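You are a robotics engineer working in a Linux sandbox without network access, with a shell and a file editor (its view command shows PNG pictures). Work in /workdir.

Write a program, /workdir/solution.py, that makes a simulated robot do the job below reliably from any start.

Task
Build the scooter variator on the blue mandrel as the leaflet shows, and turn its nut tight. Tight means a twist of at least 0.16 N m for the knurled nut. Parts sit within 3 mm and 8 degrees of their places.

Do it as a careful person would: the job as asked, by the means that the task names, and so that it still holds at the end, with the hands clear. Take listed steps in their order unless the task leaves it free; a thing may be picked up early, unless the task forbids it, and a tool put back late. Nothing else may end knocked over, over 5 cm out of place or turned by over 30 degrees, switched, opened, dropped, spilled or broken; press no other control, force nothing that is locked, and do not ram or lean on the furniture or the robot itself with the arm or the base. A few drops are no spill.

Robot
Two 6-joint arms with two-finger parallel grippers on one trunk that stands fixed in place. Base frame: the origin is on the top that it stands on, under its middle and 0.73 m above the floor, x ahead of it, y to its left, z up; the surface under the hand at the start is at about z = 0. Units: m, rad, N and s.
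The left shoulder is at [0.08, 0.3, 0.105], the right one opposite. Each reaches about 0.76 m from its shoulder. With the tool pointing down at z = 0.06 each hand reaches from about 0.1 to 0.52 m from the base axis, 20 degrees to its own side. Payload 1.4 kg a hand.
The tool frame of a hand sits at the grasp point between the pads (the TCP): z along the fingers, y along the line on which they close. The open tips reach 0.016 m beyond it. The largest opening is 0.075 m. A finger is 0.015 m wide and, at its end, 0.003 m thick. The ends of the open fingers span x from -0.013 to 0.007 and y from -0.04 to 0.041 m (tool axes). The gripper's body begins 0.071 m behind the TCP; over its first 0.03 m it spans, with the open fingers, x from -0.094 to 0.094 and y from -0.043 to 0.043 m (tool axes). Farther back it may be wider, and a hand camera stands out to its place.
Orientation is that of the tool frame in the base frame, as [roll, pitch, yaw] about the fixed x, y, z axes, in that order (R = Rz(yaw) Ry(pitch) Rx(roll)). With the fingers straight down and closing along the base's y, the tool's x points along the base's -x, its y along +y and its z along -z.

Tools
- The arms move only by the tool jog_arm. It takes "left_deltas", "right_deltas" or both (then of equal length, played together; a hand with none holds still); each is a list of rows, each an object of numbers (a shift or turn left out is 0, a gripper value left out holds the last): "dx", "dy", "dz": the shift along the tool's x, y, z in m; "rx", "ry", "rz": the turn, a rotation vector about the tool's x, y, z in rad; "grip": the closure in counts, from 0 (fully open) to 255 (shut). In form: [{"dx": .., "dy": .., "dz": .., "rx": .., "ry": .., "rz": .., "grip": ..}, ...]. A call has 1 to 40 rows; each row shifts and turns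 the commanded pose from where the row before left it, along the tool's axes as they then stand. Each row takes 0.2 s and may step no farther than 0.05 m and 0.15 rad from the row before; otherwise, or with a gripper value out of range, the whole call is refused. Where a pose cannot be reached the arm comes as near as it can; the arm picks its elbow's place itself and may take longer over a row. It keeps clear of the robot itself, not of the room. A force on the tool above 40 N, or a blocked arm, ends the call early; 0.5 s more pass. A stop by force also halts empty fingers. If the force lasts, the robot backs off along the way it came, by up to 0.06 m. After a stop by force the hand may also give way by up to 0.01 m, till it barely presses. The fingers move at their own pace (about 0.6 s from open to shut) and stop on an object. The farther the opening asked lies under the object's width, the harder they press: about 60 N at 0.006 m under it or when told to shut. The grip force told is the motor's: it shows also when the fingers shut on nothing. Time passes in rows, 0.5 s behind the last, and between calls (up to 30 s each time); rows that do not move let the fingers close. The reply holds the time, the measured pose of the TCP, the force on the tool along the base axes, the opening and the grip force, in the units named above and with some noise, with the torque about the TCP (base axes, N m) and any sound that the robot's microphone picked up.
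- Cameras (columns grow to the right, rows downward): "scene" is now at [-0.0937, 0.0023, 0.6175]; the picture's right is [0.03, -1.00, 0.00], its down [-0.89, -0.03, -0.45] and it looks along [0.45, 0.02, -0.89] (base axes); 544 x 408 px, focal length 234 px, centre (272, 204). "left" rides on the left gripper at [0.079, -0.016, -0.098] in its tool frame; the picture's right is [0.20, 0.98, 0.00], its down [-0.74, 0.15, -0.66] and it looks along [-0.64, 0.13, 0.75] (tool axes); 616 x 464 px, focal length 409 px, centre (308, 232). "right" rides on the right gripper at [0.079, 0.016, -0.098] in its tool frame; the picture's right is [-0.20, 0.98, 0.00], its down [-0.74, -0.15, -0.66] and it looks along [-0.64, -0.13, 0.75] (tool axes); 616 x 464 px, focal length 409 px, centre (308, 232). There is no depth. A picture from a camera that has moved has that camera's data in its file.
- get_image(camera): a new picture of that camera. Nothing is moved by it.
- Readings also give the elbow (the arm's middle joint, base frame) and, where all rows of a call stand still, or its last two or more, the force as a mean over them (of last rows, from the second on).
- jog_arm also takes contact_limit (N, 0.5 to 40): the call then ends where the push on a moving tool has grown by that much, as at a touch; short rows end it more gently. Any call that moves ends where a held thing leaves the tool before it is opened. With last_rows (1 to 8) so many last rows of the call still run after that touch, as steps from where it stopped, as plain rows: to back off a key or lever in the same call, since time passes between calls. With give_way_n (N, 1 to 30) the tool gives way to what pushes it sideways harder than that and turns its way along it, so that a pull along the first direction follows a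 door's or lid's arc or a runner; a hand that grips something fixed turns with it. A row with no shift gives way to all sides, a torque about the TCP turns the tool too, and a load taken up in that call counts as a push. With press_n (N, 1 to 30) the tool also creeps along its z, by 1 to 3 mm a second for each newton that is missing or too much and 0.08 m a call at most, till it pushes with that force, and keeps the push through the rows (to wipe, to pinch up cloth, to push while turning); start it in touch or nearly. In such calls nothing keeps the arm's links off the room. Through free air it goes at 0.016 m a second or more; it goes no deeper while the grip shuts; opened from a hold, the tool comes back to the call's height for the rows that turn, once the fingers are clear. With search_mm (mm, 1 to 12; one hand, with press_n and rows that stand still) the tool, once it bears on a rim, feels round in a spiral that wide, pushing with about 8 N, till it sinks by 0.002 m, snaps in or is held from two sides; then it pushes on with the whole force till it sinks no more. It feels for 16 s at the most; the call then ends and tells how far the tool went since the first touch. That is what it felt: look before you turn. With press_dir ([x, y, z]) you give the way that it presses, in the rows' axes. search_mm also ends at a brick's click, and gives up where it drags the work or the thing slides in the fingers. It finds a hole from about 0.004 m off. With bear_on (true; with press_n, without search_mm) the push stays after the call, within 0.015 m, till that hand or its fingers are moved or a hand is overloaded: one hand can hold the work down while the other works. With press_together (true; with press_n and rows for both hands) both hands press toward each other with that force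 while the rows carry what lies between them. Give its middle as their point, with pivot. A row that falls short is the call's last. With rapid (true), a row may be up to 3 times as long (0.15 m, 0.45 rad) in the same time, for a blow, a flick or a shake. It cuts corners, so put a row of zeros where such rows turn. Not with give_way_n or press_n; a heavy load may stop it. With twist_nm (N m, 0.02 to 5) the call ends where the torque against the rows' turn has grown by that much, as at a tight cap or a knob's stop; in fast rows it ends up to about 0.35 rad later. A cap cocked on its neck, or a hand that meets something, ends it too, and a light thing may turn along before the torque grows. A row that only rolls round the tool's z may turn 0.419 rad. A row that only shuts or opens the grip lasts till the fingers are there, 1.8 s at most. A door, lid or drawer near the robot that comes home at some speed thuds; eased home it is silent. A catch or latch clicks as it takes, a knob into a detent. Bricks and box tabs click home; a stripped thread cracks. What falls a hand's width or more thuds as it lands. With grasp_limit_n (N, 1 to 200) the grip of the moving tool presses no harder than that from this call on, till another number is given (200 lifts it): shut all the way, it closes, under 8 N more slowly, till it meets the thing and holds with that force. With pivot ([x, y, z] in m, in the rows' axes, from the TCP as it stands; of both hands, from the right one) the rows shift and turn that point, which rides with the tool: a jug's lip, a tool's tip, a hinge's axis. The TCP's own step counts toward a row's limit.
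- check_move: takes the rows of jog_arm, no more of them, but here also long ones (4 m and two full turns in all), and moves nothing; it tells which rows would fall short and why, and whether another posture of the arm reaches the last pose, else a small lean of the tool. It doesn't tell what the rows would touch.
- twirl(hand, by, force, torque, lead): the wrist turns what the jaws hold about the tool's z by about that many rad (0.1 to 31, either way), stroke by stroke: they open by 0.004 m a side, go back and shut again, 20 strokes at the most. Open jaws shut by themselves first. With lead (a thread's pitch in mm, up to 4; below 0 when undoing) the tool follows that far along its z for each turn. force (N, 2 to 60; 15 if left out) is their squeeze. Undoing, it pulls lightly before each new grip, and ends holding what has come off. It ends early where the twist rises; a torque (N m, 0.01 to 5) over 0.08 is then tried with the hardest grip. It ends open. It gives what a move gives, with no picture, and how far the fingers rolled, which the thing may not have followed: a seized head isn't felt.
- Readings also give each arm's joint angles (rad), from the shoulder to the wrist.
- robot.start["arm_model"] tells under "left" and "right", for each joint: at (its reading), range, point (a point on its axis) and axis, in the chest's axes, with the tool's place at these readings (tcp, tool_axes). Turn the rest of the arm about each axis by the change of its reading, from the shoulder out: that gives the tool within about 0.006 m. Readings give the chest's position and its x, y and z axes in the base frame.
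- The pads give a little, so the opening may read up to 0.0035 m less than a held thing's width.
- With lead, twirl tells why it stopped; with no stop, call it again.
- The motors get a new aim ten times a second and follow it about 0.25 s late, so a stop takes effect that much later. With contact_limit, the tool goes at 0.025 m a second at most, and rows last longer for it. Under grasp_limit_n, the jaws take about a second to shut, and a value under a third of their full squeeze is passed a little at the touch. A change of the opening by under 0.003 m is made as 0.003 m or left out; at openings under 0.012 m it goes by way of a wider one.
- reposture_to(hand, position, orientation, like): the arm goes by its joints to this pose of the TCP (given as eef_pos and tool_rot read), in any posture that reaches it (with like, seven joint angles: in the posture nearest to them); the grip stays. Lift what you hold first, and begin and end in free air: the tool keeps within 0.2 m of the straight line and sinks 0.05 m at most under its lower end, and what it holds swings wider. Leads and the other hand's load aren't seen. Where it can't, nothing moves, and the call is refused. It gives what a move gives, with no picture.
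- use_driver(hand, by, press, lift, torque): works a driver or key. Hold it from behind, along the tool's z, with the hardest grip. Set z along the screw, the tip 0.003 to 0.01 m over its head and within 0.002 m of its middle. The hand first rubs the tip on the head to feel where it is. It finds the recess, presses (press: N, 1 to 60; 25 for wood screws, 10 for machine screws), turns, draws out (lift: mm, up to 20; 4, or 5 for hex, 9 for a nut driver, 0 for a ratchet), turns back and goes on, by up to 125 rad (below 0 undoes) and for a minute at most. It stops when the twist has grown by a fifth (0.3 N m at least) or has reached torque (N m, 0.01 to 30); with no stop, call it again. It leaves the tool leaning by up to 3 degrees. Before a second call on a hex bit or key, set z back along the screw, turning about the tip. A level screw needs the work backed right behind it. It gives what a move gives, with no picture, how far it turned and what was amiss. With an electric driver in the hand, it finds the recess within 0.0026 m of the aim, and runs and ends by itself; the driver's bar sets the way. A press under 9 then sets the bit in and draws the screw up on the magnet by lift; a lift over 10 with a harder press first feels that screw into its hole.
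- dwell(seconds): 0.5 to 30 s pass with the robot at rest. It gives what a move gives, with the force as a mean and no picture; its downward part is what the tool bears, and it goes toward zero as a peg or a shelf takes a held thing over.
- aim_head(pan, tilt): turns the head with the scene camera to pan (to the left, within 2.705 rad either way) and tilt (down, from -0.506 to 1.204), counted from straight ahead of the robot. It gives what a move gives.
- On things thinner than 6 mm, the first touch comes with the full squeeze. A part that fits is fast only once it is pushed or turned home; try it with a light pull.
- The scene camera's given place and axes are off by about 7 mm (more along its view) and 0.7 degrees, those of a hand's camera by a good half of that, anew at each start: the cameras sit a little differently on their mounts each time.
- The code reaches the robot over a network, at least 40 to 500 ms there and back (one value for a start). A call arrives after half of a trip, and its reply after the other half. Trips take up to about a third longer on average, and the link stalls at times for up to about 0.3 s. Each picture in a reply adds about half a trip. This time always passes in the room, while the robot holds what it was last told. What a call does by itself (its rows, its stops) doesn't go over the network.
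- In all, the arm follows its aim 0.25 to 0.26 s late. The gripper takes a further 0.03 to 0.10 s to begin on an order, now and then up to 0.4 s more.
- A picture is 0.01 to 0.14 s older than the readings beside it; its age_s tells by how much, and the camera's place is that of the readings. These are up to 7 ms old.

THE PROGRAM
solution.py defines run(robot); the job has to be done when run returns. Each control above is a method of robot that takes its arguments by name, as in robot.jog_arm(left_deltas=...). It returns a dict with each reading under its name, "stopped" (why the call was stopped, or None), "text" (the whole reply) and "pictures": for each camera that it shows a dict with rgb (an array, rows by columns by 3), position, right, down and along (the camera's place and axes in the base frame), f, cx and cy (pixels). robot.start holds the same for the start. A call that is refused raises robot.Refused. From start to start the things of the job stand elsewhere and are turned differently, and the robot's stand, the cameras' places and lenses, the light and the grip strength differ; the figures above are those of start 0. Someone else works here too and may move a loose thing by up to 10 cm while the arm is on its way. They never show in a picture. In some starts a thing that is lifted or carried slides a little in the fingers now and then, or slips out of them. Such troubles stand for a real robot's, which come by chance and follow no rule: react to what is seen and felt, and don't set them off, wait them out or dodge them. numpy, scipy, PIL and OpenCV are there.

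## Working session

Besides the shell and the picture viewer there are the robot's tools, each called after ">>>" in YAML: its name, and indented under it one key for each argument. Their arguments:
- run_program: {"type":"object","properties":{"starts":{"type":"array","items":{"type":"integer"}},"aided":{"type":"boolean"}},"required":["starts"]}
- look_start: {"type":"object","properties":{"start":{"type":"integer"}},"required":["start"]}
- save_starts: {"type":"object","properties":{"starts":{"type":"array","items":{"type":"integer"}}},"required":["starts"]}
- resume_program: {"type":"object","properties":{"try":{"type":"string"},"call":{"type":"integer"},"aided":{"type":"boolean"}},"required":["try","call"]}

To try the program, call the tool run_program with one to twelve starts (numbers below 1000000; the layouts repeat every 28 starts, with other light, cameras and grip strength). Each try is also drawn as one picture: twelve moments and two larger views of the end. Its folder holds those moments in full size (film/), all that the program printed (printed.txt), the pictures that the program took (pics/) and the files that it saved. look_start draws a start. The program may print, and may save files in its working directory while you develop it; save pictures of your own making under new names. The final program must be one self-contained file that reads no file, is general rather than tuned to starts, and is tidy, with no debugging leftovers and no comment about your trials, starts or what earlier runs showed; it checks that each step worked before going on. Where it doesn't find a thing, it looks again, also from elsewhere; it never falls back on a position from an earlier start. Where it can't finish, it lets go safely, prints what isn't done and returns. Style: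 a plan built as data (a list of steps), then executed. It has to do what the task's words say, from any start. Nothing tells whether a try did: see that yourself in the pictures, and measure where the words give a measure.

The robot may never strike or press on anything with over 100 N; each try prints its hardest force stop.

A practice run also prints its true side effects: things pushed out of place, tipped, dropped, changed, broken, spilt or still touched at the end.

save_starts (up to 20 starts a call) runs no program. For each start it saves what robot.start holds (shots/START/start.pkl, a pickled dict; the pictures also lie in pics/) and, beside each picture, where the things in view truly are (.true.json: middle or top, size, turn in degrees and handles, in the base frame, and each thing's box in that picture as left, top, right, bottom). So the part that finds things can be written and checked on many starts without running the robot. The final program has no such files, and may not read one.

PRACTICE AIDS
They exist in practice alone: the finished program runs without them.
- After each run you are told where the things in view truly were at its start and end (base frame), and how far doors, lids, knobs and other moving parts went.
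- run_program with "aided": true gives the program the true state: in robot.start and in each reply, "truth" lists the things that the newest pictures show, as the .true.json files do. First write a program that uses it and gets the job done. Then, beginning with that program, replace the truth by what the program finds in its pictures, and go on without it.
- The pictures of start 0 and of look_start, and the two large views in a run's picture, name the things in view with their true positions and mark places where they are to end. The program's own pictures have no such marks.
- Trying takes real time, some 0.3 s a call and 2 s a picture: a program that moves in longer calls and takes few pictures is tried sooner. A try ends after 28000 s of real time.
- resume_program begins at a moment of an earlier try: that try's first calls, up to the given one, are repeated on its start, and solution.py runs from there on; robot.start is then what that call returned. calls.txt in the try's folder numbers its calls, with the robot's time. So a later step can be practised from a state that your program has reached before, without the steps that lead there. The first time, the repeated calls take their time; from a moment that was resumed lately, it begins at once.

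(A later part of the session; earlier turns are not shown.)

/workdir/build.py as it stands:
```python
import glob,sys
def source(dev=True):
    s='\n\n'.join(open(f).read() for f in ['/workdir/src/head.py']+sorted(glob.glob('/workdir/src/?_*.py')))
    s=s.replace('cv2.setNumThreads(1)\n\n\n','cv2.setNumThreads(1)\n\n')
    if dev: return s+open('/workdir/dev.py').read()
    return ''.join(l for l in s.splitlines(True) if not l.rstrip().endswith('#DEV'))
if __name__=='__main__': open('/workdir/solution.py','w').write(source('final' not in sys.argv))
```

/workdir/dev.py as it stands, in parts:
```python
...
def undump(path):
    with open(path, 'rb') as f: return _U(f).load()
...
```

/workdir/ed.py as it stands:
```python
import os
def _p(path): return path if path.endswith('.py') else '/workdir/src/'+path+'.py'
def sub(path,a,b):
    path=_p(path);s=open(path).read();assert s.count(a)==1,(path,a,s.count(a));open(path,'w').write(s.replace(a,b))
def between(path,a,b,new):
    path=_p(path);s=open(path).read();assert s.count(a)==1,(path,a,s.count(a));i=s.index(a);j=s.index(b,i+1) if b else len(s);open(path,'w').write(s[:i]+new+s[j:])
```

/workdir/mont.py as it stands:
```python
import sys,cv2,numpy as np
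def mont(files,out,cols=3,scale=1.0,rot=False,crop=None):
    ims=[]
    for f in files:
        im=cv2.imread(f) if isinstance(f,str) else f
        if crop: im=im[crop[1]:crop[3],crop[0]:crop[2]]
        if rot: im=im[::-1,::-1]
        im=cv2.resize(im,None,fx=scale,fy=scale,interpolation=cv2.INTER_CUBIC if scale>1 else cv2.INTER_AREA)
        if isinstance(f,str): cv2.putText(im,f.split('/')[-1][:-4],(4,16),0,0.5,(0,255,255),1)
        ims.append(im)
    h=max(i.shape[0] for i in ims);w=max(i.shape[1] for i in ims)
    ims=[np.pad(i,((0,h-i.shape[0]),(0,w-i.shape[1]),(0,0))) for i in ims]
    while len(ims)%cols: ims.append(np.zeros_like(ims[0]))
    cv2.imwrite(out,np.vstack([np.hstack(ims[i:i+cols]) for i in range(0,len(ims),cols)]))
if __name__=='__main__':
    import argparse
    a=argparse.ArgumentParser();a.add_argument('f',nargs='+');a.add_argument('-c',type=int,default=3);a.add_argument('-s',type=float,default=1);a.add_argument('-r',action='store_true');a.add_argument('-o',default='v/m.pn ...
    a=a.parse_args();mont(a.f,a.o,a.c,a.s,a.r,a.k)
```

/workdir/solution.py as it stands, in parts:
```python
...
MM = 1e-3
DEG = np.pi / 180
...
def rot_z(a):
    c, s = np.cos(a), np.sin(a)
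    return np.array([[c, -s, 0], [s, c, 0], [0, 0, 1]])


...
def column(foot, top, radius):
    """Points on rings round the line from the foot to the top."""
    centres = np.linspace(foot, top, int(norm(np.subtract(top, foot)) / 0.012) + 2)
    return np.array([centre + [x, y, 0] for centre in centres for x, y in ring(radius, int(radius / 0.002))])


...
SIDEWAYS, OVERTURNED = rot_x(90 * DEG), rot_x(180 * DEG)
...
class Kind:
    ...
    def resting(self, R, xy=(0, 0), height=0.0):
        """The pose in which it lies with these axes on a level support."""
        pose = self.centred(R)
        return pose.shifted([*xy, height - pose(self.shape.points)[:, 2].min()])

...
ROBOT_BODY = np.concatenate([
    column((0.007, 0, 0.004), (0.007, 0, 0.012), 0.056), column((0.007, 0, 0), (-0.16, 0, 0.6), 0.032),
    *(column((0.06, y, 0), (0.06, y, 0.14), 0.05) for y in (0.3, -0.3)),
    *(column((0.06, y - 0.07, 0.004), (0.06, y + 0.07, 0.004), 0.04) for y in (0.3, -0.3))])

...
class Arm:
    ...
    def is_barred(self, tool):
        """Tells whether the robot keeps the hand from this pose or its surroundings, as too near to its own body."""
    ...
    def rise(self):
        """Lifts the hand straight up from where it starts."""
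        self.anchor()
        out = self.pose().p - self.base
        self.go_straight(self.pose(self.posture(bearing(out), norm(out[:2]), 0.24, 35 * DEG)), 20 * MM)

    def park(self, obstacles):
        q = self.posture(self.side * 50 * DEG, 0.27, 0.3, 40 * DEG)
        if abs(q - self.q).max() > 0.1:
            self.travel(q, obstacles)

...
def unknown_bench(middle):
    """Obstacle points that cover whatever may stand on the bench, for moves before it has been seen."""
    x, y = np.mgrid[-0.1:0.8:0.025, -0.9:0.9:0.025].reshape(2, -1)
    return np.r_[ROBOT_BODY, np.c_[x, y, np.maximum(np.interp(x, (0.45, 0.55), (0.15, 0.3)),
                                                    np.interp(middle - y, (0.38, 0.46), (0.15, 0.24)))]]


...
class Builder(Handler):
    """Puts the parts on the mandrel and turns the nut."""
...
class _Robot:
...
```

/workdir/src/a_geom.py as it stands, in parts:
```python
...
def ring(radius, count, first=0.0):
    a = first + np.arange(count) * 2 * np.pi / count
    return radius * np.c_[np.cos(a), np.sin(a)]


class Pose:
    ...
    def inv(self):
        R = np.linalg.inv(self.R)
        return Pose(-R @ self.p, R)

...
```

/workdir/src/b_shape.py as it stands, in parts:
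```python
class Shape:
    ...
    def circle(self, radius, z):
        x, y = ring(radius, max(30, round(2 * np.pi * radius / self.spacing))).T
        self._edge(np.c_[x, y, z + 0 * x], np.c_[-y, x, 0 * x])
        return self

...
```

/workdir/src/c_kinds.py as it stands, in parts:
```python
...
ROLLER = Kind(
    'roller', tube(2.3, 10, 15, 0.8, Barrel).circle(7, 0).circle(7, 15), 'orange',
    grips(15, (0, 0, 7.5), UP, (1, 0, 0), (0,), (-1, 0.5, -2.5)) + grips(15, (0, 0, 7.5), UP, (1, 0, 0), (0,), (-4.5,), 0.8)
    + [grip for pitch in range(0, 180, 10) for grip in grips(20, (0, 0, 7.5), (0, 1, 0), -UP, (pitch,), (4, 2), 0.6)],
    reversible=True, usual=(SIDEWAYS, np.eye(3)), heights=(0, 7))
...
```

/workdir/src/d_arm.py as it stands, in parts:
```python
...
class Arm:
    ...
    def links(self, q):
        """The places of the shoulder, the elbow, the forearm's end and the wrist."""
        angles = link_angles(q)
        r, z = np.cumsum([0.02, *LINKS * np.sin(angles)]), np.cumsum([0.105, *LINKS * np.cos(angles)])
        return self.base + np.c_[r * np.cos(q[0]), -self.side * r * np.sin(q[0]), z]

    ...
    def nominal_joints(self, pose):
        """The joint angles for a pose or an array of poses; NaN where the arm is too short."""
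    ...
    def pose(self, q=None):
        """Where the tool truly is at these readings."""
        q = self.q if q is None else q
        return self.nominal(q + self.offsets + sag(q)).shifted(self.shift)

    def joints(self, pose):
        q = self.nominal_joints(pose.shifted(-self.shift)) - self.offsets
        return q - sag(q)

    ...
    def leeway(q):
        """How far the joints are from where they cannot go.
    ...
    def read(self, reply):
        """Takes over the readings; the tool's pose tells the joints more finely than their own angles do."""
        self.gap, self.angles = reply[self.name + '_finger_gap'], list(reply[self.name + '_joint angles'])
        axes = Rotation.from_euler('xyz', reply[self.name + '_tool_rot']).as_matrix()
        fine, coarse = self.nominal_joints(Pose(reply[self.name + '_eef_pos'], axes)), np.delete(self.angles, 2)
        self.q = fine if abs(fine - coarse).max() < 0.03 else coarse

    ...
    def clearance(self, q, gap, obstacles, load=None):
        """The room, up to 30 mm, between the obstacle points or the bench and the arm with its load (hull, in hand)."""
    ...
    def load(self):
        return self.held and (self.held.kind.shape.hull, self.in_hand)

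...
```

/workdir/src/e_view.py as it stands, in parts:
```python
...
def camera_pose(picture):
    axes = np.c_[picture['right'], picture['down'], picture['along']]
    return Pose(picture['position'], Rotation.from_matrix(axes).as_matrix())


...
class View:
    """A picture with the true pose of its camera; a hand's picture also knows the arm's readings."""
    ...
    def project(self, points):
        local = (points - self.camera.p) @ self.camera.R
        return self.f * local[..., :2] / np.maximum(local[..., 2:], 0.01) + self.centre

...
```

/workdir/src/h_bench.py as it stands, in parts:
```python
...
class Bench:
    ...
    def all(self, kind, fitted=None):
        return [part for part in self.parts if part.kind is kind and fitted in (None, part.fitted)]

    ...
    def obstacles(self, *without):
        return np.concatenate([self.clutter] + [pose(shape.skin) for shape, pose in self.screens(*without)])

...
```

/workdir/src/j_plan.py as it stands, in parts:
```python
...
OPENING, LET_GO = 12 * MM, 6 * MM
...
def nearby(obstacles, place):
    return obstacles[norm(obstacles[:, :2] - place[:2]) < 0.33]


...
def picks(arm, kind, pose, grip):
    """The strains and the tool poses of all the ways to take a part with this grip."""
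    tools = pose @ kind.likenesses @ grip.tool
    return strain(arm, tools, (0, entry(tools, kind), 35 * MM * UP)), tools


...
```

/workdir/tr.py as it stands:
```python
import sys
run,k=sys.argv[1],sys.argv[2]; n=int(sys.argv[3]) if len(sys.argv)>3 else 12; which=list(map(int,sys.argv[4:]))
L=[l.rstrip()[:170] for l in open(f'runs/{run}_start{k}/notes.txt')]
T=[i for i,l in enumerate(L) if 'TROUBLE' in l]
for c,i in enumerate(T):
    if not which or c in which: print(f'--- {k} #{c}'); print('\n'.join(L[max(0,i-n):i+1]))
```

```bash
cd /workdir; cat > u40.py <<'EOF'
exec(open('off.py').read())
import sys
def recs(path):
    with open(path,'rb') as f:
        while True:
            try: yield pickle.load(f)
            except EOFError: return
np.set_printoptions(precision=3, suppress=True, linewidth=200)
run,lo,hi=sys.argv[1],int(sys.argv[2]),int(sys.argv[3])
job=undump(sorted(glob.glob(f'runs/{run}/job7_*.pkl'))[0])
for r in recs(f'runs/{run}/joints.pkl'):
    tag,n,name,q,cmd,held,before,path,commands,ways,learn,b=r; a=getattr(job,name)
    if lo<=n<=hi: print(n,name[0],tag,'q',q,'goal-q',(path[-1]-q),'tcp',a.pose(q).p, 'lee',round(float(a.leeway(q)),3), *([] if len(sys.argv)<5 else ['cmd-q',cmd-q,'lag',before[2][:,1:4].ravel(),ways]))
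EOF
timeout 100 python u40.py 027_start162 464 480; timeout 100 python u40.py 027_start162 862 1000; sed -n '470,480p;864,872p;975,990p' runs/027_start162/texts.txt | cut -c1-330;  timeout 100 python u40.py 027_start117 500 518 1 | sed 's/tcp.*cmd-q/cmd-q/; s/ q \[[^]]*\]//'
```

```text
465 l settle q [0.704 0.658 0.977 1.383 1.639 0.455] goal-q [ 0.001 -0.     0.001 -0.001  0.001  0.003] tcp [0.372 0.016 0.113] lee 0.132
467 l go_straight q [0.707 0.642 1.069 1.303 1.644 0.459] goal-q [-0.002  0.003 -0.002  0.005 -0.003 -0.   ] tcp [0.372 0.015 0.096] lee 0.212
469 l go_straight q [0.704 0.728 0.846 1.487 1.642 0.455] goal-q [ 0.002 -0.066  0.113 -0.091  0.     0.002] tcp [0.373 0.016 0.116] lee 0.028
479 l cross q [0.348 0.108 1.487 1.367 1.052 1.574] goal-q [ 0.001 -0.003  0.002  0.002  0.002 -0.006] tcp [0.325 0.071 0.229] lee 0.046
862 l go_straight q [0.715 0.581 1.014 1.294 1.685 0.4  ] goal-q [ 0.001 -0.074  0.126 -0.098  0.001  0.   ] tcp [0.384 0.012 0.136] lee 0.221
864 l go_straight q [0.714 0.703 0.743 1.496 1.686 0.399] goal-q [ 0.001 -0.101  0.175 -0.128 -0.001  0.001] tcp [0.386 0.011 0.151] lee 0.019
470 609.9 get_image  || taken 
471 612.2 dwell  ||  
472 613.0 jog_arm  ||  
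473 613.7 jog_arm  ||  ['left hand out of reach, approached as far as the arm can: row 1 (row 1: joint 4 at its end (1 is at the shoulder); short by 0.01 m and 0.017 rad)']
474 614.5 reposture_to  ||  
475 616.1 dwell  ||  
476 617.6 dwell  ||  
477 618.6 jog_arm  ||  
478 618.6 check_move  || every row is in reach 
479 623.3 jog_arm  ||  
480 624.1 reposture_to  ||  
864 1198.9 jog_arm  ||  
865 1200.9 jog_arm  ||  
866 1200.9 check_move  || left hand would fall short: row 1 (row 1: joint 4 at its end (1 is at the should ['left hand would fall short: row 1 (row 1: joint 4 at its end (1 is at the shoulder); short by 0.026 m and 0.035 rad; another posture of the arm reaches the last pose)']
867 1200.9 check_move  || left hand would fall short: row 1 (row 1: joint 4 at its end (1 is at the should ['left hand would fall short: row 1 (row 1: joint 4 at its end (1 is at the shoulder); short by 0.013 m and 0.035 rad; no clear posture reaches the last pose from here; it does with the tool turned by [0.017, -0.244, 0.07] 
868 1200.9 check_move  || left hand would fall short: row 1, 13 (row 1: joint 4 at its end (1 is at the sh ['left hand would fall short: row 1, 13 (row 1: joint 4 at its end (1 is at the shoulder); short by 0.013 m and 0.017 rad; no clear posture reaches the last pose from here; it does with the tool turned by [0.017, -0.244, 0.
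869 1200.9 check_move  || left hand would fall short: row 1 (row 1: joint 4 at its end (1 is at the should ['left hand would fall short: row 1 (row 1: joint 4 at its end (1 is at the shoulder); short by 0.011 m and 0.052 rad; no clear posture reaches the last pose from here; it does with the tool turned by [0.017, -0.244, 0.07] 
870 1200.9 check_move  || left hand would fall short: row 1, 16 (row 1: joint 4 at its end (1 is at the sh ['left hand would fall short: row 1, 16 (row 1: joint 4 at its end (1 is at the shoulder); short by 0.013 m and 0.017 rad; no clear posture reaches the last pose from here; it does with the tool turned by [0.017, -0.244, 0.
871 1200.9 check_move  || left hand would fall short: row 1 (row 1: joint 4 at its end (1 is at the should ['left hand would fall short: row 1 (row 1: joint 4 at its end (1 is at the shoulder); short by 0.024 m and 0.07 rad; no clear posture reaches the last pose from here; it does with the tool turned by [0.017, -0.244, 0.07] r
872 1200.9 check_move  || left hand would fall short: row 1 (row 1: joint 4 at its end (1 is at the should ['left hand would fall short: row 1 (row 1: joint 4 at its end (1 is at the shoulder); short by 0.023 m and 0.035 rad; no clear posture reaches the last pose from here; it does with the tool turned by [0.017, -0.244, 0.07] 
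975 1200.9 check_move  || left hand would fall short: row 2, 6, 8 (row 2: joint 4 at its end (1 is at the  ['left hand would fall short: row 2, 6, 8 (row 2: joint 4 at its end (1 is at the shoulder); short by 0.031 m and 0.07 rad; no clear posture reaches the last pose from here; it does with the tool turned by [0.035, -0.244, 0
976 1200.9 check_move  || left hand would fall short: row 2 (row 2: joint 4 at its end (1 is at the should ['left hand would fall short: row 2 (row 2: joint 4 at its end (1 is at the shoulder); short by 0.014 m and 0.017 rad; no clear posture reaches the last pose from here; it does with the tool turned by [0.017, -0.244, 0.07] 
977 1200.9 check_move  || left hand would fall short: row 1, 31 (row 1: joint 4 at its end (1 is at the sh ['left hand would fall short: row 1, 31 (row 1: joint 4 at its end (1 is at the shoulder); short by 0.014 m and 0.017 rad; no clear posture reaches the last pose from here; it does with the tool turned by [0.0, -0.244, 0.10
978 1200.9 check_move  || left hand would fall short: row 2 (row 2: joint 4 at its end (1 is at the should ['left hand would fall short: row 2 (row 2: joint 4 at its end (1 is at the shoulder); short by 0.026 m and 0.052 rad; no clear posture reaches the last pose from here; it does with the tool turned by [0.017, -0.244, 0.07] 
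979 1200.9 check_move  || left hand would fall short: row 1 (row 1: joint 4 at its end (1 is at the should ['left hand would fall short: row 1 (row 1: joint 4 at its end (1 is at the shoulder); short by 0.023 m and 0.035 rad; no clear posture reaches the last pose from here; it does with the tool turned by [0.035, -0.244, 0.07] 
980 1200.9 check_move  || left hand would fall short: row 1, 28 (row 1: joint 4 at its end (1 is at the sh ['left hand would fall short: row 1, 28 (row 1: joint 4 at its end (1 is at the shoulder); short by 0.012 m and 0.035 rad; no clear posture reaches the last pose from here; it does with the tool turned by [0.017, -0.244, 0.
981 1200.9 check_move  || left hand would fall short: row 2 (row 2: joint 4 at its end (1 is at the should ['left hand would fall short: row 2 (row 2: joint 4 at its end (1 is at the shoulder); short by 0.028 m and 0.035 rad; no clear posture reaches the last pose from here; it does with the tool turned by [0.017, -0.244, 0.07] 
982 1200.9 check_move  || left hand would fall short: row 2, 30 (row 2: joint 4 at its end (1 is at the sh ['left hand would fall short: row 2, 30 (row 2: joint 4 at its end (1 is at the shoulder); short by 0.015 m and 0.035 rad; no clear posture reaches the last pose from here; it does with the tool turned by [0.017, -0.244, 0.
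983 1200.9 check_move  || left hand would fall short: row 2, 27 (row 2: joint 4 at its end (1 is at the sh ['left hand would fall short: row 2, 27 (row 2: joint 4 at its end (1 is at the shoulder); short by 0.025 m and 0.07 rad; no clear posture reaches the last pose from here; it does with the tool turned by [0.017, -0.244, 0.0
984 1235.1 dwell  ||  
985 1236.7 dwell  ||  
986 1237.6 jog_arm  ||  
987 1237.6 check_move  || left hand would fall short: row 2 (row 2: joint 4 at its end (1 is at the should ['left hand would fall short: row 2 (row 2: joint 4 at its end (1 is at the shoulder); short by 0.018 m and 0.07 rad; another posture of the arm reaches the last pose)']
988 1237.6 check_move  || left hand would fall short: row 1 (row 1: joint 4 at its end (1 is at the should ['left hand would fall short: row 1 (row 1: joint 4 at its end (1 is at the shoulder); short by 0.013 m and 0.017 rad; another posture of the arm reaches the last pose)']
989 1237.6 check_move  || left hand would fall short: row 2 (row 2: joint 4 at its end (1 is at the should ['left hand would fall short: row 2 (row 2: joint 4 at its end (1 is at the shoulder); short by 0.014 m and 0.07 rad; another posture of the arm reaches the last pose)']
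990 1237.6 check_move  || left hand would fall short: row 1 (row 1: joint 4 at its end (1 is at the should ['left hand would fall short: row 1 (row 1: joint 4 at its end (1 is at the shoulder); short by 0.013 m and 0.017 rad; another posture of the arm reaches the last pose)']
501 l settle goal-q [ 0.     0.008 -0.026  0.018  0.004  0.002] cmd-q [ 0.009 -0.03  -0.006 -0.008  0.02   0.013] lag [ 0.003 -0.021 -0.027 -0.001  0.02   0.021] [ 1. -1.  1. -1.  1.  1.]
502 l settle goal-q [ 0.001  0.003 -0.001  0.004 -0.001  0.001] cmd-q [ 0.001 -0.033  0.016 -0.02  -0.     0.   ] lag [ 0.005 -0.021 -0.024 -0.001  0.018  0.021] [ 0. -1.  1. -1.  0.  0.]
504 l settle goal-q [-0.001  0.024 -0.013  0.008  0.004  0.004] cmd-q [ 0.008 -0.011  0.004 -0.015  0.021  0.016] lag [ 0.006 -0.021 -0.023 -0.001  0.017  0.021] [ 1. -1.  1. -1.  1.  1.]
505 l settle goal-q [ 0.001  0.02  -0.002  0.     0.001  0.002] cmd-q [ 0.001 -0.013  0.013 -0.021  0.002  0.001] lag [ 0.009 -0.021 -0.021 -0.001  0.015  0.021] [ 0. -1.  1. -1.  0.  0.]
506 l settle goal-q [-0.     0.018  0.006 -0.007 -0.    -0.001] cmd-q [-0.    -0.013  0.021 -0.028  0.001 -0.002] lag [ 0.011 -0.021 -0.021 -0.001  0.014  0.021] [ 0. -1.  1. -1.  0.  0.]
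508 l settle goal-q [ 0.002  0.015  0.011 -0.007  0.     0.   ] cmd-q [ 0.002 -0.015  0.027 -0.03   0.001 -0.   ] lag [ 0.012 -0.021 -0.023 -0.001  0.016  0.021] [ 0. -1.  1. -1.  0.  0.]
509 l settle goal-q [-0.003  0.021 -0.029  0.009 -0.001  0.   ] cmd-q [-0.002 -0.009 -0.01  -0.016  0.    -0.   ] lag [ 0.012 -0.021 -0.025 -0.001  0.019  0.021] [ 0. -1.  1. -1.  0.  0.]
510 l settle goal-q [-0.     0.016 -0.003 -0.005  0.    -0.002] cmd-q [ 0.    -0.014  0.013 -0.027  0.001 -0.002] lag [ 0.012 -0.021 -0.022 -0.001  0.016  0.021] [ 0. -1.  1. -1.  0.  0.]
512 l go_straight goal-q [-0.001  0.012 -0.011  0.01   0.     0.002] cmd-q [ 0.008  0.034  0.004 -0.014  0.018  0.015] lag [ 0.012 -0.021 -0.024 -0.001  0.015  0.021] [ 1.  1.  1. -1.  1.  1.]
513 l settle goal-q [ 0.002  0.008  0.006 -0.003  0.001  0.001] cmd-q [ 0.003 -0.022  0.021 -0.026  0.002  0.   ] lag [ 0.012 -0.021 -0.024 -0.001  0.015  0.021] [ 0. -1.  1. -1.  0.  0.]
514 l settle goal-q [-0.     0.005  0.024 -0.012  0.    -0.001] cmd-q [ 0.    -0.026  0.04  -0.036  0.001 -0.001] lag [ 0.012 -0.021 -0.024 -0.001  0.016  0.021] [ 0. -1.  1. -1.  0.  0.]
515 l settle goal-q [ 0.001  0.007  0.013 -0.007 -0.001  0.   ] cmd-q [ 0.001 -0.023  0.03  -0.032  0.    -0.   ] lag [ 0.012 -0.021 -0.025 -0.001  0.017  0.021] [ 0. -1.  1. -1.  0.  0.]
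517 l settle goal-q [ 0.001  0.008  0.005 -0.004 -0.     0.001] cmd-q [ 0.001 -0.023  0.023 -0.029  0.001  0.   ] lag [ 0.012 -0.021 -0.026 -0.001  0.018  0.021] [ 0. -1.  1. -1.  0.  0.]
518 l settle goal-q [-0.001  0.009  0.007 -0.001  0.     0.001] cmd-q [-0.001 -0.021  0.026 -0.027  0.001  0.001] lag [ 0.012 -0.021 -0.026 -0.001  0.018  0.021] [ 0. -1.  1. -1.  0.  0.]
```

```bash
cd /workdir; cat > u42.py <<'EOF'
exec(open('off.py').read())
import sys
def recs(path):
    with open(path,'rb') as f:
        while True:
            try: yield pickle.load(f)
            except EOFError: return
np.set_printoptions(precision=3, suppress=True, linewidth=200)
for d in sorted(glob.glob('runs/02[67]_start*')):
    R=list(recs(d+'/joints.pkl')); n=0
    for k,r in enumerate(R):
        tag,c,name,q,cmd,held,before,path,commands,ways,learn,b=r
        e=path[-1]-q
        if abs(e).max()>0.06 and tag in('go_straight','settle','travel','cross'):
            n+=1
            if n<4: print(d[-12:],c,name[0],tag,held,'q',q[1:4],'err',e,'cmd',(cmd-q)[1:4], 'from', (before[0]-q)[1:4], len(path))
    print(d,n,'of',len(R))
EOF
timeout 200 python u42.py | cut -c1-230
```

```text
runs/026_start112 0 of 527
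runs/026_start119 0 of 511
runs/026_start125 0 of 457
runs/026_start127 0 of 480
runs/026_start130 0 of 479
runs/026_start134 0 of 575
runs/027_start113 0 of 437
runs/027_start114 0 of 365
027_start115 253 l cross False q [-0.354  2.365  0.82 ] err [ 0.049  0.006  0.008 -0.006  0.064  0.037] cmd [-0.01   0.026 -0.027] from [ 0.68  -0.792  0.537] 21
runs/027_start115 1 of 607
runs/027_start116 0 of 658
027_start117 773 l cross False q [0.885 0.361 1.588] err [-0.002 -0.11   0.175 -0.13  -0.003 -0.026] cmd [-0.091  0.154 -0.109] from [-1.257  1.674 -0.161] 14
027_start117 1335 l cross False q [0.817 0.457 1.531] err [-0.    -0.042  0.079 -0.073 -0.005 -0.026] cmd [-0.023  0.058 -0.052] from [-1.18   1.584 -0.097] 14
027_start117 1616 l cross False q [0.808 0.464 1.52 ] err [ 0.004 -0.033  0.072 -0.062  0.001 -0.017] cmd [-0.014  0.051 -0.041] from [-1.177  1.575 -0.083] 14
runs/027_start117 3 of 527
runs/027_start124 0 of 536
runs/027_start129 0 of 584
runs/027_start139 0 of 571
027_start162 469 l go_straight False q [0.728 0.846 1.487] err [ 0.002 -0.066  0.113 -0.091  0.     0.002] cmd [-0.041  0.092 -0.067] from [-0.082  0.218 -0.181] 3
027_start162 526 l go_straight False q [0.732 0.838 1.505] err [ 0.    -0.078  0.128 -0.1   -0.002 -0.003] cmd [-0.051  0.108 -0.077] from [-0.093  0.233 -0.19 ] 3
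027_start162 862 l go_straight False q [0.581 1.014 1.294] err [ 0.001 -0.074  0.126 -0.098  0.001  0.   ] cmd [-0.05   0.105 -0.073] from [-0.085  0.223 -0.183] 2
runs/027_start162 8 of 527
```

```bash
cd /workdir; sed -n '830,839p' runs/027_start114/texts.txt | sed 's/.*\[.left/left/; s/.*\[.right/right/' | cut -c1-420; cat > u43.py <<'EOF'
exec(open('off.py').read())
np.set_printoptions(precision=3, suppress=True, linewidth=200)
job=undump('runs/027_start114/job12_call638.pkl')
part,=job.bench.all(ROLLER,False)
print(part.pose.p, part.middle, part.pose.R[:,2])
obst=job.bench.obstacles(part)
for arm in job.arms:
    around = nearby(np.r_[obst, part.pose(ROLLER.shape.skin)], part.pose.p)
    rows=[]
    for gi,grip in enumerate(ROLLER.grips):
        c,tools=picks(arm,ROLLER,part.pose,grip)
        for k in np.flatnonzero(np.isfinite(c)):
            q=arm.joints(tools[k]); rows.append((round(arm.clearance(q,grip.width+OPENING,around)*1e3,1),gi,round(c[k],2),q,tools[k].R[:,2]))
    rows.sort(key=lambda r:-r[0]); print(arm.name,len(rows))
    for r in rows[:8]: print(*r)
EOF
timeout 200 python u43.py
```

```text
left hand would fall short: row 4, 5, 6, 7, 8, 9, 10, 11, 12 (row 4: the arm would meet the robot's body; short by 0.005 m and 0.035 rad; no clear posture reaches the last pose from here; it does with the tool turned by [0.122, 0.209, 0.122] rad about the base axes)"]
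left hand would fall short: row 4, 5, 6, 7, 8, 9, 10, 11, 12 (row 4: the arm would meet the robot's body; short by 0.004 m and 0.017 rad; no clear posture reaches the last pose from here; it does with the tool turned by [0.122, 0.209, 0.122] rad about the base axes)"]
left hand would fall short: row 4, 5, 6, 7, 8, 9, 10, 11, 12 (row 4: the arm would meet the robot's body; short by 0.005 m and 0.035 rad; no clear posture reaches the last pose from here; it does with the tool turned by [0.122, 0.209, 0.122] rad about the base axes)"]
left hand would fall short: row 4, 5, 6, 7, 8, 9, 10, 11, 12 (row 4: the arm would meet the robot's body; short by 0.004 m and 0.017 rad; no clear posture reaches the last pose from here; it does with the tool turned by [0.122, 0.209, 0.122] rad about the base axes)"]
left hand would fall short: row 4, 5, 6, 7, 8, 9, 10, 11, 12 (row 4: the arm would meet the robot's body; short by 0.005 m and 0.035 rad; no clear posture reaches the last pose from here; it does with the tool turned by [0.122, 0.209, 0.122] rad about the base axes)"]
left hand would fall short: row 4, 5, 6, 7, 8, 9, 10, 11, 12 (row 4: the arm would meet the robot's body; short by 0.004 m and 0.017 rad; no clear posture reaches the last pose from here; it does with the tool turned by [0.122, 0.209, 0.122] rad about the base axes)"]
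left hand would fall short: row 4, 5, 6, 7, 8, 9, 10, 11, 12 (row 4: the arm would meet the robot's body; short by 0.005 m and 0.035 rad; no clear posture reaches the last pose from here; it does with the tool turned by [0.122, 0.209, 0.122] rad about the base axes)"]
left hand would fall short: row 4, 5, 6, 7, 8, 9, 10, 11, 12 (row 4: the arm would meet the robot's body; short by 0.004 m and 0.017 rad; no clear posture reaches the last pose from here; it does with the tool turned by [0.122, 0.209, 0.122] rad about the base axes)"]
left hand would fall short: row 4, 5, 6, 7, 8, 9, 10, 11, 12 (row 4: the arm would meet the robot's body; short by 0.005 m and 0.035 rad; no clear posture reaches the last pose from here; it does with the tool turned by [0.122, 0.209, 0.122] rad about the base axes)"]
left hand would fall short: row 4, 5, 6, 7, 8, 9, 10, 11, 12 (row 4: the arm would meet the robot's body; short by 0.004 m and 0.017 rad; no clear posture reaches the last pose from here; it does with the tool turned by [0.122, 0.209, 0.122] rad about the base axes)"]
[0.109 0.274 0.01 ] [0.116 0.277 0.01 ] [0.924 0.383 0.   ]
left 203
-0.5 19 0.19 [ 0.164 -0.04   2.492  1.19   1.632  0.626] [-0.439  0.166 -0.883]
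-1.2 17 0.21 [0.066 0.134 2.434 1.214 1.584 0.551] [-0.575  0.082 -0.814]
-1.4 23 0.28 [ 0.568 -0.155  2.533  1.226  1.831  1.011] [-0.192  0.462 -0.866]
-2.0 21 0.26 [ 0.407 -0.043  2.49   1.223  1.76   0.888] [-0.349  0.388 -0.853]
-2.1 18 0.17 [ 0.163 -0.038  2.499  1.181  1.633  0.625] [-0.439  0.166 -0.883]
-2.2 20 0.17 [ 0.287 -0.205  2.553  1.172  1.694  0.722] [-0.289  0.245 -0.925]
-2.2 21 0.19 [ 0.289 -0.207  2.546  1.181  1.693  0.724] [-0.289  0.245 -0.925]
-2.7 22 0.27 [ 0.564 -0.154  2.54   1.217  1.832  1.007] [-0.192  0.462 -0.866]
right 82
-1.3 23 0.24 [1.325 0.986 0.876 0.804 1.255 1.024] [-0.192  0.462 -0.866]
-2.7 22 0.24 [1.326 0.992 0.872 0.802 1.255 1.026] [-0.192  0.462 -0.866]
-3.4 23 0.08 [1.295 0.852 1.218 0.447 1.148 1.051] [-0.246  0.594 -0.766]
-3.4 23 0.37 [ 1.447  0.655  1.578  0.237  1.235 -1.956] [-0.246  0.594 -0.766]
-4.2 21 0.18 [1.257 1.019 0.92  0.705 0.983 0.962] [-0.403  0.518 -0.754]
-4.3 24 0.06 [1.373 0.847 1.136 0.582 1.427 1.088] [-0.028  0.521 -0.853]
-4.3 25 0.06 [1.373 0.841 1.141 0.584 1.427 1.088] [-0.028  0.521 -0.853]
-4.3 25 0.07 [1.343 0.741 1.422 0.253 1.329 1.12 ] [-0.082  0.651 -0.754]
```

```bash
cd /workdir; grep -n "def column" -A8 src/*.py | cut -c1-170; grep -n "def obstacles" -A12 src/h_bench.py; cat > u44.py <<'EOF'
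exec(open('off.py').read())
job=undump('runs/027_start114/job12_call638.pkl')
ims=[]
for n in (440,453,448):
    j=json.load(open(f'runs/027_start114/pics/{n}_left.json')); rgb=cv2.imread(f'runs/027_start114/pics/{n}_left.png')[:,:,::-1]
    pic=dict(j,rgb=rgb); cam=camera_pose(pic); a=job.left
    q=a.nominal_joints(cam@a.given_mount.inv()); a.q=q; v=View(pic,a)
    im=(255*(rgb[:,:,::-1]/255.)**.5).astype(np.uint8); im=cv2.resize(im,None,fx=2,fy=2)
    for r,z,c in ((0.035,0.004,(0,255,0)),(0.04,0.004,(0,255,255)),(0.05,0.004,(255,0,255))):
        for u in v.project(np.c_[np.array(ring(r,90))+(0.06,0.3),np.full(90,z)]): cv2.circle(im,tuple((u*2).astype(int)),1,c,-1)
    for x in (0.1,):
        for u in v.project(np.c_[np.full(40,x),np.linspace(.2,.4,40),np.full(40,.003)]): cv2.circle(im,tuple((u*2).astype(int)),1,(255,255,0),-1)
    c=(v.project(np.array([[0.07,0.3,0.02]]))[0]*2).astype(int); print(c)
    ims.append(im)
cv2.imwrite('v/m.png',ims[0][250:900,700:])
EOF
timeout 100 python u44.py
```

```text
src/a_geom.py:143:def column(foot, top, radius):
src/a_geom.py-144-    """Points on rings round the line from the foot to the top."""
src/a_geom.py-145-    centres = np.linspace(foot, top, int(norm(np.subtract(top, foot)) / 0.012) + 2)
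src/a_geom.py-146-    return np.array([centre + [x, y, 0] for centre in centres for x, y in ring(radius, int(radius / 0.002))])
78:    def obstacles(self, *without):
79-        return np.concatenate([self.clutter] + [pose(shape.skin) for shape, pose in self.screens(*without)])
80-
81-    def examine(self, kind, xy, views, attitudes, reach, ignored=None):
82-        """Fits a part of this kind near the place; the score tells how well edges and colour agree, in several views."""
83-        stances = kind.stances(attitudes, xy, kind.heights)
84-        views, screens = best_views(views, kind.shape, stances[0], 5), self.screens(ignored)
85-        if not views:
86-            return Fit(stances[0], 0.0, 0)
87-        rough = search(kind.shape, stances, views[:3], reach, screens)
88-        fits = [fit(kind.shape, pose, views, LYING, screens) for pose in rough[:3]]
89-        best = max(fits, key=lambda found: found.score)
90-        witnesses = best.count / max(1, *(len(visible_edges(kind.shape, best.pose, view, screens)[0]) for view in views))
[1121  574]
[-131  344]
[1187  666]
```

View /workdir/v/m.png

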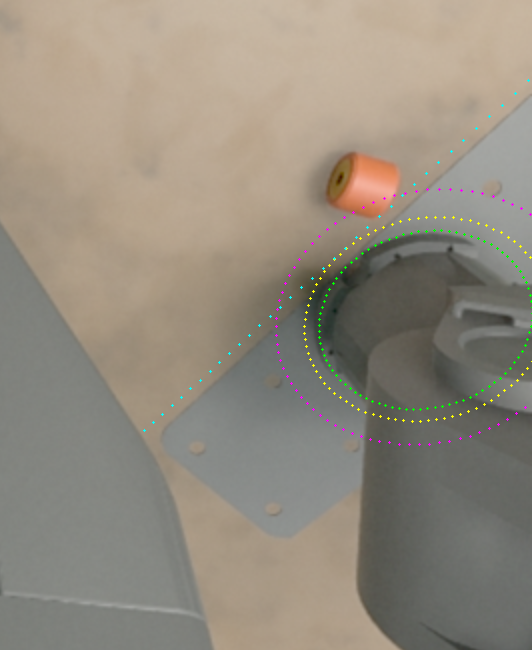

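```bash
cd /workdir; cat > e50.py <<'EOF'
from ed import *
sub('d_arm', """    *(column((0.06, y, 0), (0.06, y, 0.14), 0.05) for y in (0.3, -0.3)),
    *(column((0.06, y - 0.07, 0.004), (0.06, y + 0.07, 0.004), 0.04) for y in (0.3, -0.3))])""",
"""    *(column((0.06, y, low), (0.06, y, high), radius) for y in (0.3, -0.3)
      for low, high, radius in ((0, 0.05, 0.037), (0.05, 0.14, 0.05))),
    *(column((0.06, y - 0.07, 0.003), (0.06, y + 0.07, 0.003), 0.038) for y in (0.3, -0.3))])""")
EOF
python e50.py; cat mk.py; cat > t_bar.py <<'EOF'
def run(robot):
    global _R
    _R = robot = _Robot(robot)
    job = Builder(robot)
    for arm in job.arms:
        arm.rise(); arm.grip(0); arm.park(unknown_bench(0.3))
    for xy in ((0.116, 0.277), (0.115, 0.31), (0.125, 0.25), (0.135, 0.3)):
        for yaw in (22, 70, 115, 160):
            pose = ROLLER.resting(rot_z((yaw - 90) * DEG) @ SIDEWAYS, xy)
            around = np.r_[ROBOT_BODY, pose(ROLLER.shape.skin)]
            out = []
            for arm in job.arms:
                rows = []
                for gi, grip in enumerate(ROLLER.grips):
                    c, tools = picks(arm, ROLLER, pose, grip)
                    for k in np.flatnonzero(np.isfinite(c)):
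                        room = arm.clearance(arm.joints(tools[k]), grip.width + OPENING, around)
                        if room > 0.8 * MM: rows.append((c[k] + grip.cost, gi, tools[k]))
                rows.sort(key=lambda r: r[0])
                some = rows[::max(1, len(rows) // 6)][:7]
                out.append((arm.name, len(rows), ''.join('X' if arm.is_barred(t) else 'o' for _, _, t in some)))
            print(xy, yaw, out)
EOF
python mk.py t_bar.py '{}'; tail -5 solution.py | cut -c1-100
```

```text
"python mk.py EXTRA.py '{cfg}': dev build with an extra script appended"
import build,sys
s=build.source()
if sys.argv[1]!='-': s+=open(sys.argv[1]).read()
open('solution.py','w').write(s);open('cfg.json','w').write(sys.argv[2])
                        if room > 0.8 * MM: rows.append((c[k] + grip.cost, gi, tools[k]))
                rows.sort(key=lambda r: r[0])
                some = rows[::max(1, len(rows) // 6)][:7]
                out.append((arm.name, len(rows), ''.join('X' if arm.is_barred(t) else 'o' for _, _, 
            print(xy, yaw, out)
```

>>> run_program:
  starts: [114]

```text
start 114: the program ran to its end; ended at 28 s after 96 calls; force stops 0; side effects: none; picture: runs/028_start114/film.png
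truly, at the start (base frame, m): blue mandrel middle [0.325, 0.345, 0.065], turned -90.0 degrees; finned fixed pulley middle [0.422, 0.502, 0.036], turned -90.0 degrees; sliding pulley middle [0.129, 0.553, 0.024], turned 116.0 degrees; orange roller middle [0.176, 0.202, 0.01], turned 170.0 degrees; orange roller middle [0.41, 0.407, 0.01], turned 93.0 degrees; orange roller middle [0.149, 0.246, 0.01], turned 169.0 degrees; orange roller middle [0.444, 0.339, 0.01], turned 51.0 degrees; gold ramp plate middle [0.456, 0.237, 0.009], turned 82.0 degrees; dark spacer middle [0.351, 0.206, 0.005], turned -153.0 degrees; knurled nut middle [0.369, 0.076, 0.007], turned 66.0 degrees; silver cylinder head middle [0.425, -0.465, 0.017], turned -90.0 degrees; dome nut middle [0.225, -0.262, 0.013], turned -90.0 degrees; dome nut middle [0.225, -0.215, 0.013], turned -90.0 degrees; variator leaflet middle [0.628, 0.279, 0.133], turned -91.0 degrees; engine leaflet middle [0.629, -0.265, 0.133], turned -90.0 degrees; roller rack middle [0.25, 0.16, 0.005], turned -90.0 degrees
truly, at the end (base frame, m): blue mandrel middle [0.325, 0.345, 0.065], turned -90.0 degrees; finned fixed pulley middle [0.422, 0.502, 0.036], turned -90.0 degrees; steel boss middle [0.305, 0.5, 0.017], turned 82.0 degrees; orange roller middle [0.176, 0.202, 0.01], turned 170.0 degrees; orange roller middle [0.41, 0.407, 0.01], turned 93.0 degrees; orange roller middle [0.149, 0.246, 0.01], turned 169.0 degrees; orange roller middle [0.444, 0.339, 0.01], turned 51.0 degrees; gold ramp plate middle [0.456, 0.237, 0.009], turned 82.0 degrees; dark spacer middle [0.351, 0.206, 0.005], turned -153.0 degrees; knurled nut middle [0.369, 0.076, 0.007], turned 66.0 degrees; black reed valve middle [0.315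, -0.49, 0.028], turned -90.0 degrees; reed valve rest middle [0.315, -0.49, 0.015], turned -90.0 degrees; spark plug rest middle [0.225, -0.44, 0.008], turned -90.0 degrees; shim rest middle [0.219, 0.41, 0.008], turned -84.0 degrees; silver cylinder head middle [0.425, -0.465, 0.017], turned -90.0 degrees; pulley rest middle [0.422, 0.502, 0.022], turned -90.0 degrees
(0.116, 0.277) 22 [('left', 2, 'XX'), ('right', 0, '')]
(0.116, 0.277) 70 [('left', 4, 'XXXX'), ('right', 0, '')]
(0.116, 0.277) 115 [('left', 2, 'oo'), ('right', 0, '')]
(0.116, 0.277) 160 [('left', 2, 'XX'), ('right', 0, '')]
(0.115, 0.31) 22 [('left', 2, 'XX'), ('right', 0, '')]
(0.115, 0.31) 70 [('left', 4, 'XXXX'), ('right', 0, '')]
(0.115, 0.31) 115 [('left', 4, 'XXXX'), ('right', 0, '')]
(0.115, 0.31) 160 [('left', 1, 'X'), ('right', 0, '')]
(0.125, 0.25) 22 [('left', 19, 'XXXXoXX'), ('right', 3, 'ooo')]
(0.125, 0.25) 70 [('left', 21, 'XXXXXXX'), ('right', 0, '')]
(0.125, 0.25) 115 [('left', 7, 'oooXXXo'), ('right', 1, 'X')]
(0.125, 0.25) 160 [('left', 9, 'XXXXoXo'), ('right', 2, 'oo')]
(0.135, 0.3) 22 [('left', 7, 'XXXXooX'), ('right', 0, '')]
(0.135, 0.3) 70 [('left', 16, 'XXXXXXX'), ('right', 0, '')]
(0.135, 0.3) 115 [('left', 15, 'XXoXXXX'), ('right', 0, '')]
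(0.135, 0.3) 160 [('left', 7, 'oooXXXo'), ('right', 0, '')]
```

```bash
cd /workdir; python tr.py 027 139 8 3 | cut -c1-190; python tr.py 027 116 8 | cut -c1-190;  python tr.py 027 115 6 | cut -c1-190; python tr.py 026 119 6 | cut -c1-190; grep -n "blocked" runs/027_start139/texts.txt | cut -c1-300
```

```text
--- 139 #3
[1046 1569] sink 0 [-2.2 -0.3  6.2  0.6  1.  -1.4] [3.2, -2.8, 4.9]
[1048 1572] sink 0 [-1.2  0.2  1.8  0.4  3.  -1.4] [8.3, -10.2, 2.9]
[1051 1575] stack  0.42 385 [ 1.1  1.2 -0.  -0.3  0.4  0.4]
[1051 1575]   yaw sliding pulley 0.27 [0.1]
[1051 1575]   yaw ramp plate 0.61 [-0.1]
[1051 1575] seated slide 0.42 84 [-0.1 -0.2  0.1  2.7 -0.5  2.1]
[1052 1578] ===== 17 put on slide 2 of 3
[1054 1578] plan slide 95 1.15 0.0 [1.5 0.7 1.3 1.  1.6 0.3] [ 0.7  0.5  1.2  1.3  1.5 -0. ]
[1066 1595] TROUBLE the left arm stopped: stopped in row 7 (right hand): the arm was blocked; the commanded pose is now the measured one
--- 116 #0
[860 1146] again roller 0.54 213 [   1.     0.6   -0.8  -96.8  -99.6 -114. ]
[860 1146] ===== 14 put on the ramp plate
[860 1146] plan ramp plate 169 0.6 0.0 [1.  0.8 1.3 0.4 1.7 0.3] [ 0.6  0.2  1.8  0.7  1.  -0.7]
[866 1158] stack  0.44 875 [-0.6 -1.3  0.7 -0.5  0.9 -0.1]
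[878 1176] part ramp plate 0.72 361 [ 0.5 -2.2  0.9 -0.3  0.7  0.1]
[886 1189] part ramp plate 0.72 367 [ 0.3  0.5 -0.5  0.   0.  -0. ]
[887 1191] at grip [-0.6  0.3 -1.5 -1.   1.1 -0.1]
[893 1200] at grip [-2.4  4.3 -9.1 22.2 13.4 -0.2]
[893 1200] TROUBLE something is in the way at the ramp plate
--- 115 #0
[925 1595] stage slide right 2 0.56 0.0 [ 524.3 -206.1   -0.2] [132.2 -50.6  25.3]
[940 1624] part slide 0.73 189 [ 2.7  0.9 -2.6 -0.7  0.  -0.7]
[941 1626] at grip [-1.7  0.7 -4.5  1.3  9.4 -2. ]
[947 1637] at grip [-0.2  1.3 -1.4 -0.5  4.8  0.5]
[948 1638] gap 17.8 19.0
[950 1641] hold slide 0.62 121 [ 0.9 -0.3  0.3 -0.   1.7  0.3]
[950 1641] TROUBLE the slide is held askew
--- 119 #0
[1085 1573] plan spacer 5 0.79 0.0 [ 1.  -0.3  2.5  0.9  1.6  0.6] [0.6 0.3 1.4 1.4 1.5 2. ]
[1091 1605] part spacer 0.65 358 [ 0.4 -0.7  1.   0.   0.1 -0. ]
[1092 1607] at grip [ 0.1  0.   0.2 -0.7 -1.2 -2.5]
[1092 1607] at grip [ 0.1  0.   0.2 -0.7 -1.2 -2.5]
[1093 1608] gap 24.4 26.000000000000004
[1095 1611] hold spacer 0.63 257 [ 0.5  0.2 -0.   0.2  0.6 -0. ]
[1095 1611] TROUBLE the spacer is held askew
1066:1066 1595.3 jog_arm  || stops so far: 1 | stopped in row 7 (right hand): the arm was blocked; the commanded pose is now the measured one ['left hand out of reach, approached as far as the arm can: row 6 (row 6: the arm would meet the other arm; short by 0.012 m and 0.017 rad)']
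```

```bash
cd /workdir; timeout 100 python u40.py 027_start116 884 893 1 | sed 's/lee.*cmd-q/cmd-q/; s/lag.*\] \[/[/'; timeout 100 python u40.py 027_start139 1056 1075 | cut -c1-170; sed -n '1052,1054p' runs/027_start139/texts.txt | cut -c1-200;  grep -n "stage\|plan slide" runs/027_start139/notes.txt | cut -c1-160; python - <<'EOF'
exec(open('/workdir/off.py').read())
import os; os.chdir('/workdir')
j=undump(glob.glob('runs/027_start139/job17_*.pkl')[0]); print(j.right.q, j.right.pose().p, j.right.links(j.right.q)*1e3, j.right.bench_tint)
EOF
```

```text
884 l settle q [0.998 0.755 1.154 0.56  1.717 0.271] goal-q [-0.    -0.002  0.01  -0.004  0.004 -0.004] tcp [ 0.379 -0.175  0.056] cmd-q [ 0.009  0.023  0.024 -0.023  0.022  0.01 ] [ 1.  1.  1. -1.  1.  1.]
885 l settle q [0.997 0.754 1.17  0.554 1.716 0.27 ] goal-q [ 0.001 -0.001 -0.006  0.003  0.001  0.001] tcp [ 0.378 -0.172  0.052] cmd-q [ 0.002  0.023  0.01  -0.017  0.002  0.001] [ 0.  1.  1. -1.  0.  0.]
887 l go_straight q [0.996 0.777 1.238 0.459 1.721 0.265] goal-q [ 0.    -0.001  0.008 -0.007 -0.001  0.001] tcp [ 0.38  -0.173  0.025] cmd-q [ 0.001  0.023  0.023 -0.026  0.017 -0.013] [ 0.  1.  1. -1.  1. -1.]
888 l settle q [0.996 0.77  1.244 0.455 1.72  0.267] goal-q [-0.     0.006  0.002 -0.003  0.001 -0.002] tcp [ 0.379 -0.173  0.028] cmd-q [ 0.     0.03   0.017 -0.022  0.002 -0.003] [ 0.  1.  1. -1.  0.  0.]
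889 l settle q [0.997 0.769 1.261 0.442 1.72  0.267] goal-q [-0.001  0.007 -0.015  0.011  0.001  0.   ] tcp [ 0.378 -0.172  0.023] cmd-q [-0.     0.032  0.    -0.009  0.002 -0.   ] [ 0.  1.  1. -1.  0.  0.]
890 l settle q [0.997 0.768 1.242 0.443 1.718 0.267] goal-q [ 0.     0.001  0.004 -0.001  0.001  0.   ] tcp [ 0.38  -0.176  0.03 ] cmd-q [ 0.001 -0.004  0.017 -0.002  0.003 -0.   ] [0. 0. 1. 0. 0. 0.]
892 l settle q [0.998 0.768 1.259 0.443 1.719 0.266] goal-q [-0.001  0.008 -0.013  0.009 -0.001  0.001] tcp [ 0.378 -0.172  0.024] cmd-q [-0.     0.033  0.001 -0.009  0.     0.   ] [ 0.  1.  1. -1.  0.  0.]
893 l settle q [0.997 0.767 1.237 0.445 1.72  0.267] goal-q [ 0.001  0.001  0.01  -0.001 -0.001 -0.001] tcp [ 0.381 -0.177  0.033] cmd-q [ 0.002 -0.003  0.023 -0.002  0.    -0.002] [0. 0. 1. 0. 0. 0.]
1071 l cross q [-0.833 -0.217  1.406  1.297  1.563  0.067] goal-q [-0.018 -0.015  0.004  0.007 -0.008 -0.005] tcp [0.24  0.508 0.298] lee 0.218
1074 r cross q [ 1.012 -0.382  1.991  1.442  1.294  1.458] goal-q [ 0.005  0.005 -0.005 -0.005 -0.006  0.016] tcp [ 0.079 -0.094  0.183] lee 0.073
1052 1578.3 jog_arm  ||  
1053 1578.3 check_move  || every row is in reach 
1054 1578.3 check_move  || every row is in reach 
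221:[628 956] stage roller right 0 0.04 0.0 [ 387.4 -117.4    8.2] [114.9 -73.5  25.5]
254:[717 1089] stage roller right 0 0.04 0.0 [471.2 -38.3   8.6] [114.9 -73.5  25.5]
286:[836 1215] stage roller left 22 0.71 0.0 [ 119.4 -251.1   16.9] [302.  142.   21.5]
317:[904 1340] stage roller right 0 0.06 0.0 [ 323.3 -313.4    8.9] [114.9 -73.5  25.5]
382:[1022 1527] plan slide 6 0.6 0.0015 [1.2 0.  2.3 0.4 1.6 0.2] [0.8 0.6 1.2 1.1 2.  1. ]
412:[1054 1578] plan slide 95 1.15 0.0 [1.5 0.7 1.3 1.  1.6 0.3] [ 0.7  0.5  1.2  1.3  1.5 -0. ]
414:[1090 1621] stage slide right 12 0.18 0.0 [  61.8 -137.3    0.9] [150.6   5.8  25.3]
423:[1123 1666] plan slide 92 0.45 0.0015 [1.2 0.1 2.2 0.6 1.6 0.3] [ 0.7  0.4  1.5  1.   1.5 -0.1]
456:[1154 1719] stage slide right 92 0.06 0.0 [ 473.7 -129.4   -1. ] [150.3  -0.1  24.7]
465:[1191 1771] plan slide 8 0.82 0.0015 [ 1.  -0.1  2.4  0.4  1.  -0.8] [ 0.6  0.6  1.2  1.1  0.9 -1.1]
527:[1264 1886] stage nut right 5 0.21 0.0 [ 306.9 -254.7   -0.3] [152.    4.   20.5]
[-0.8 -0.3  1.4  1.3  1.6  0. ] [ 0.2 -0.5  0.3] [[  73.3 -314.9  105. ]
 [  25.1 -261.   358.9]
 [ 158.3 -410.   512.9]
 [ 189.3 -444.7  455.4]] [0.2 0.2 4.6]
```

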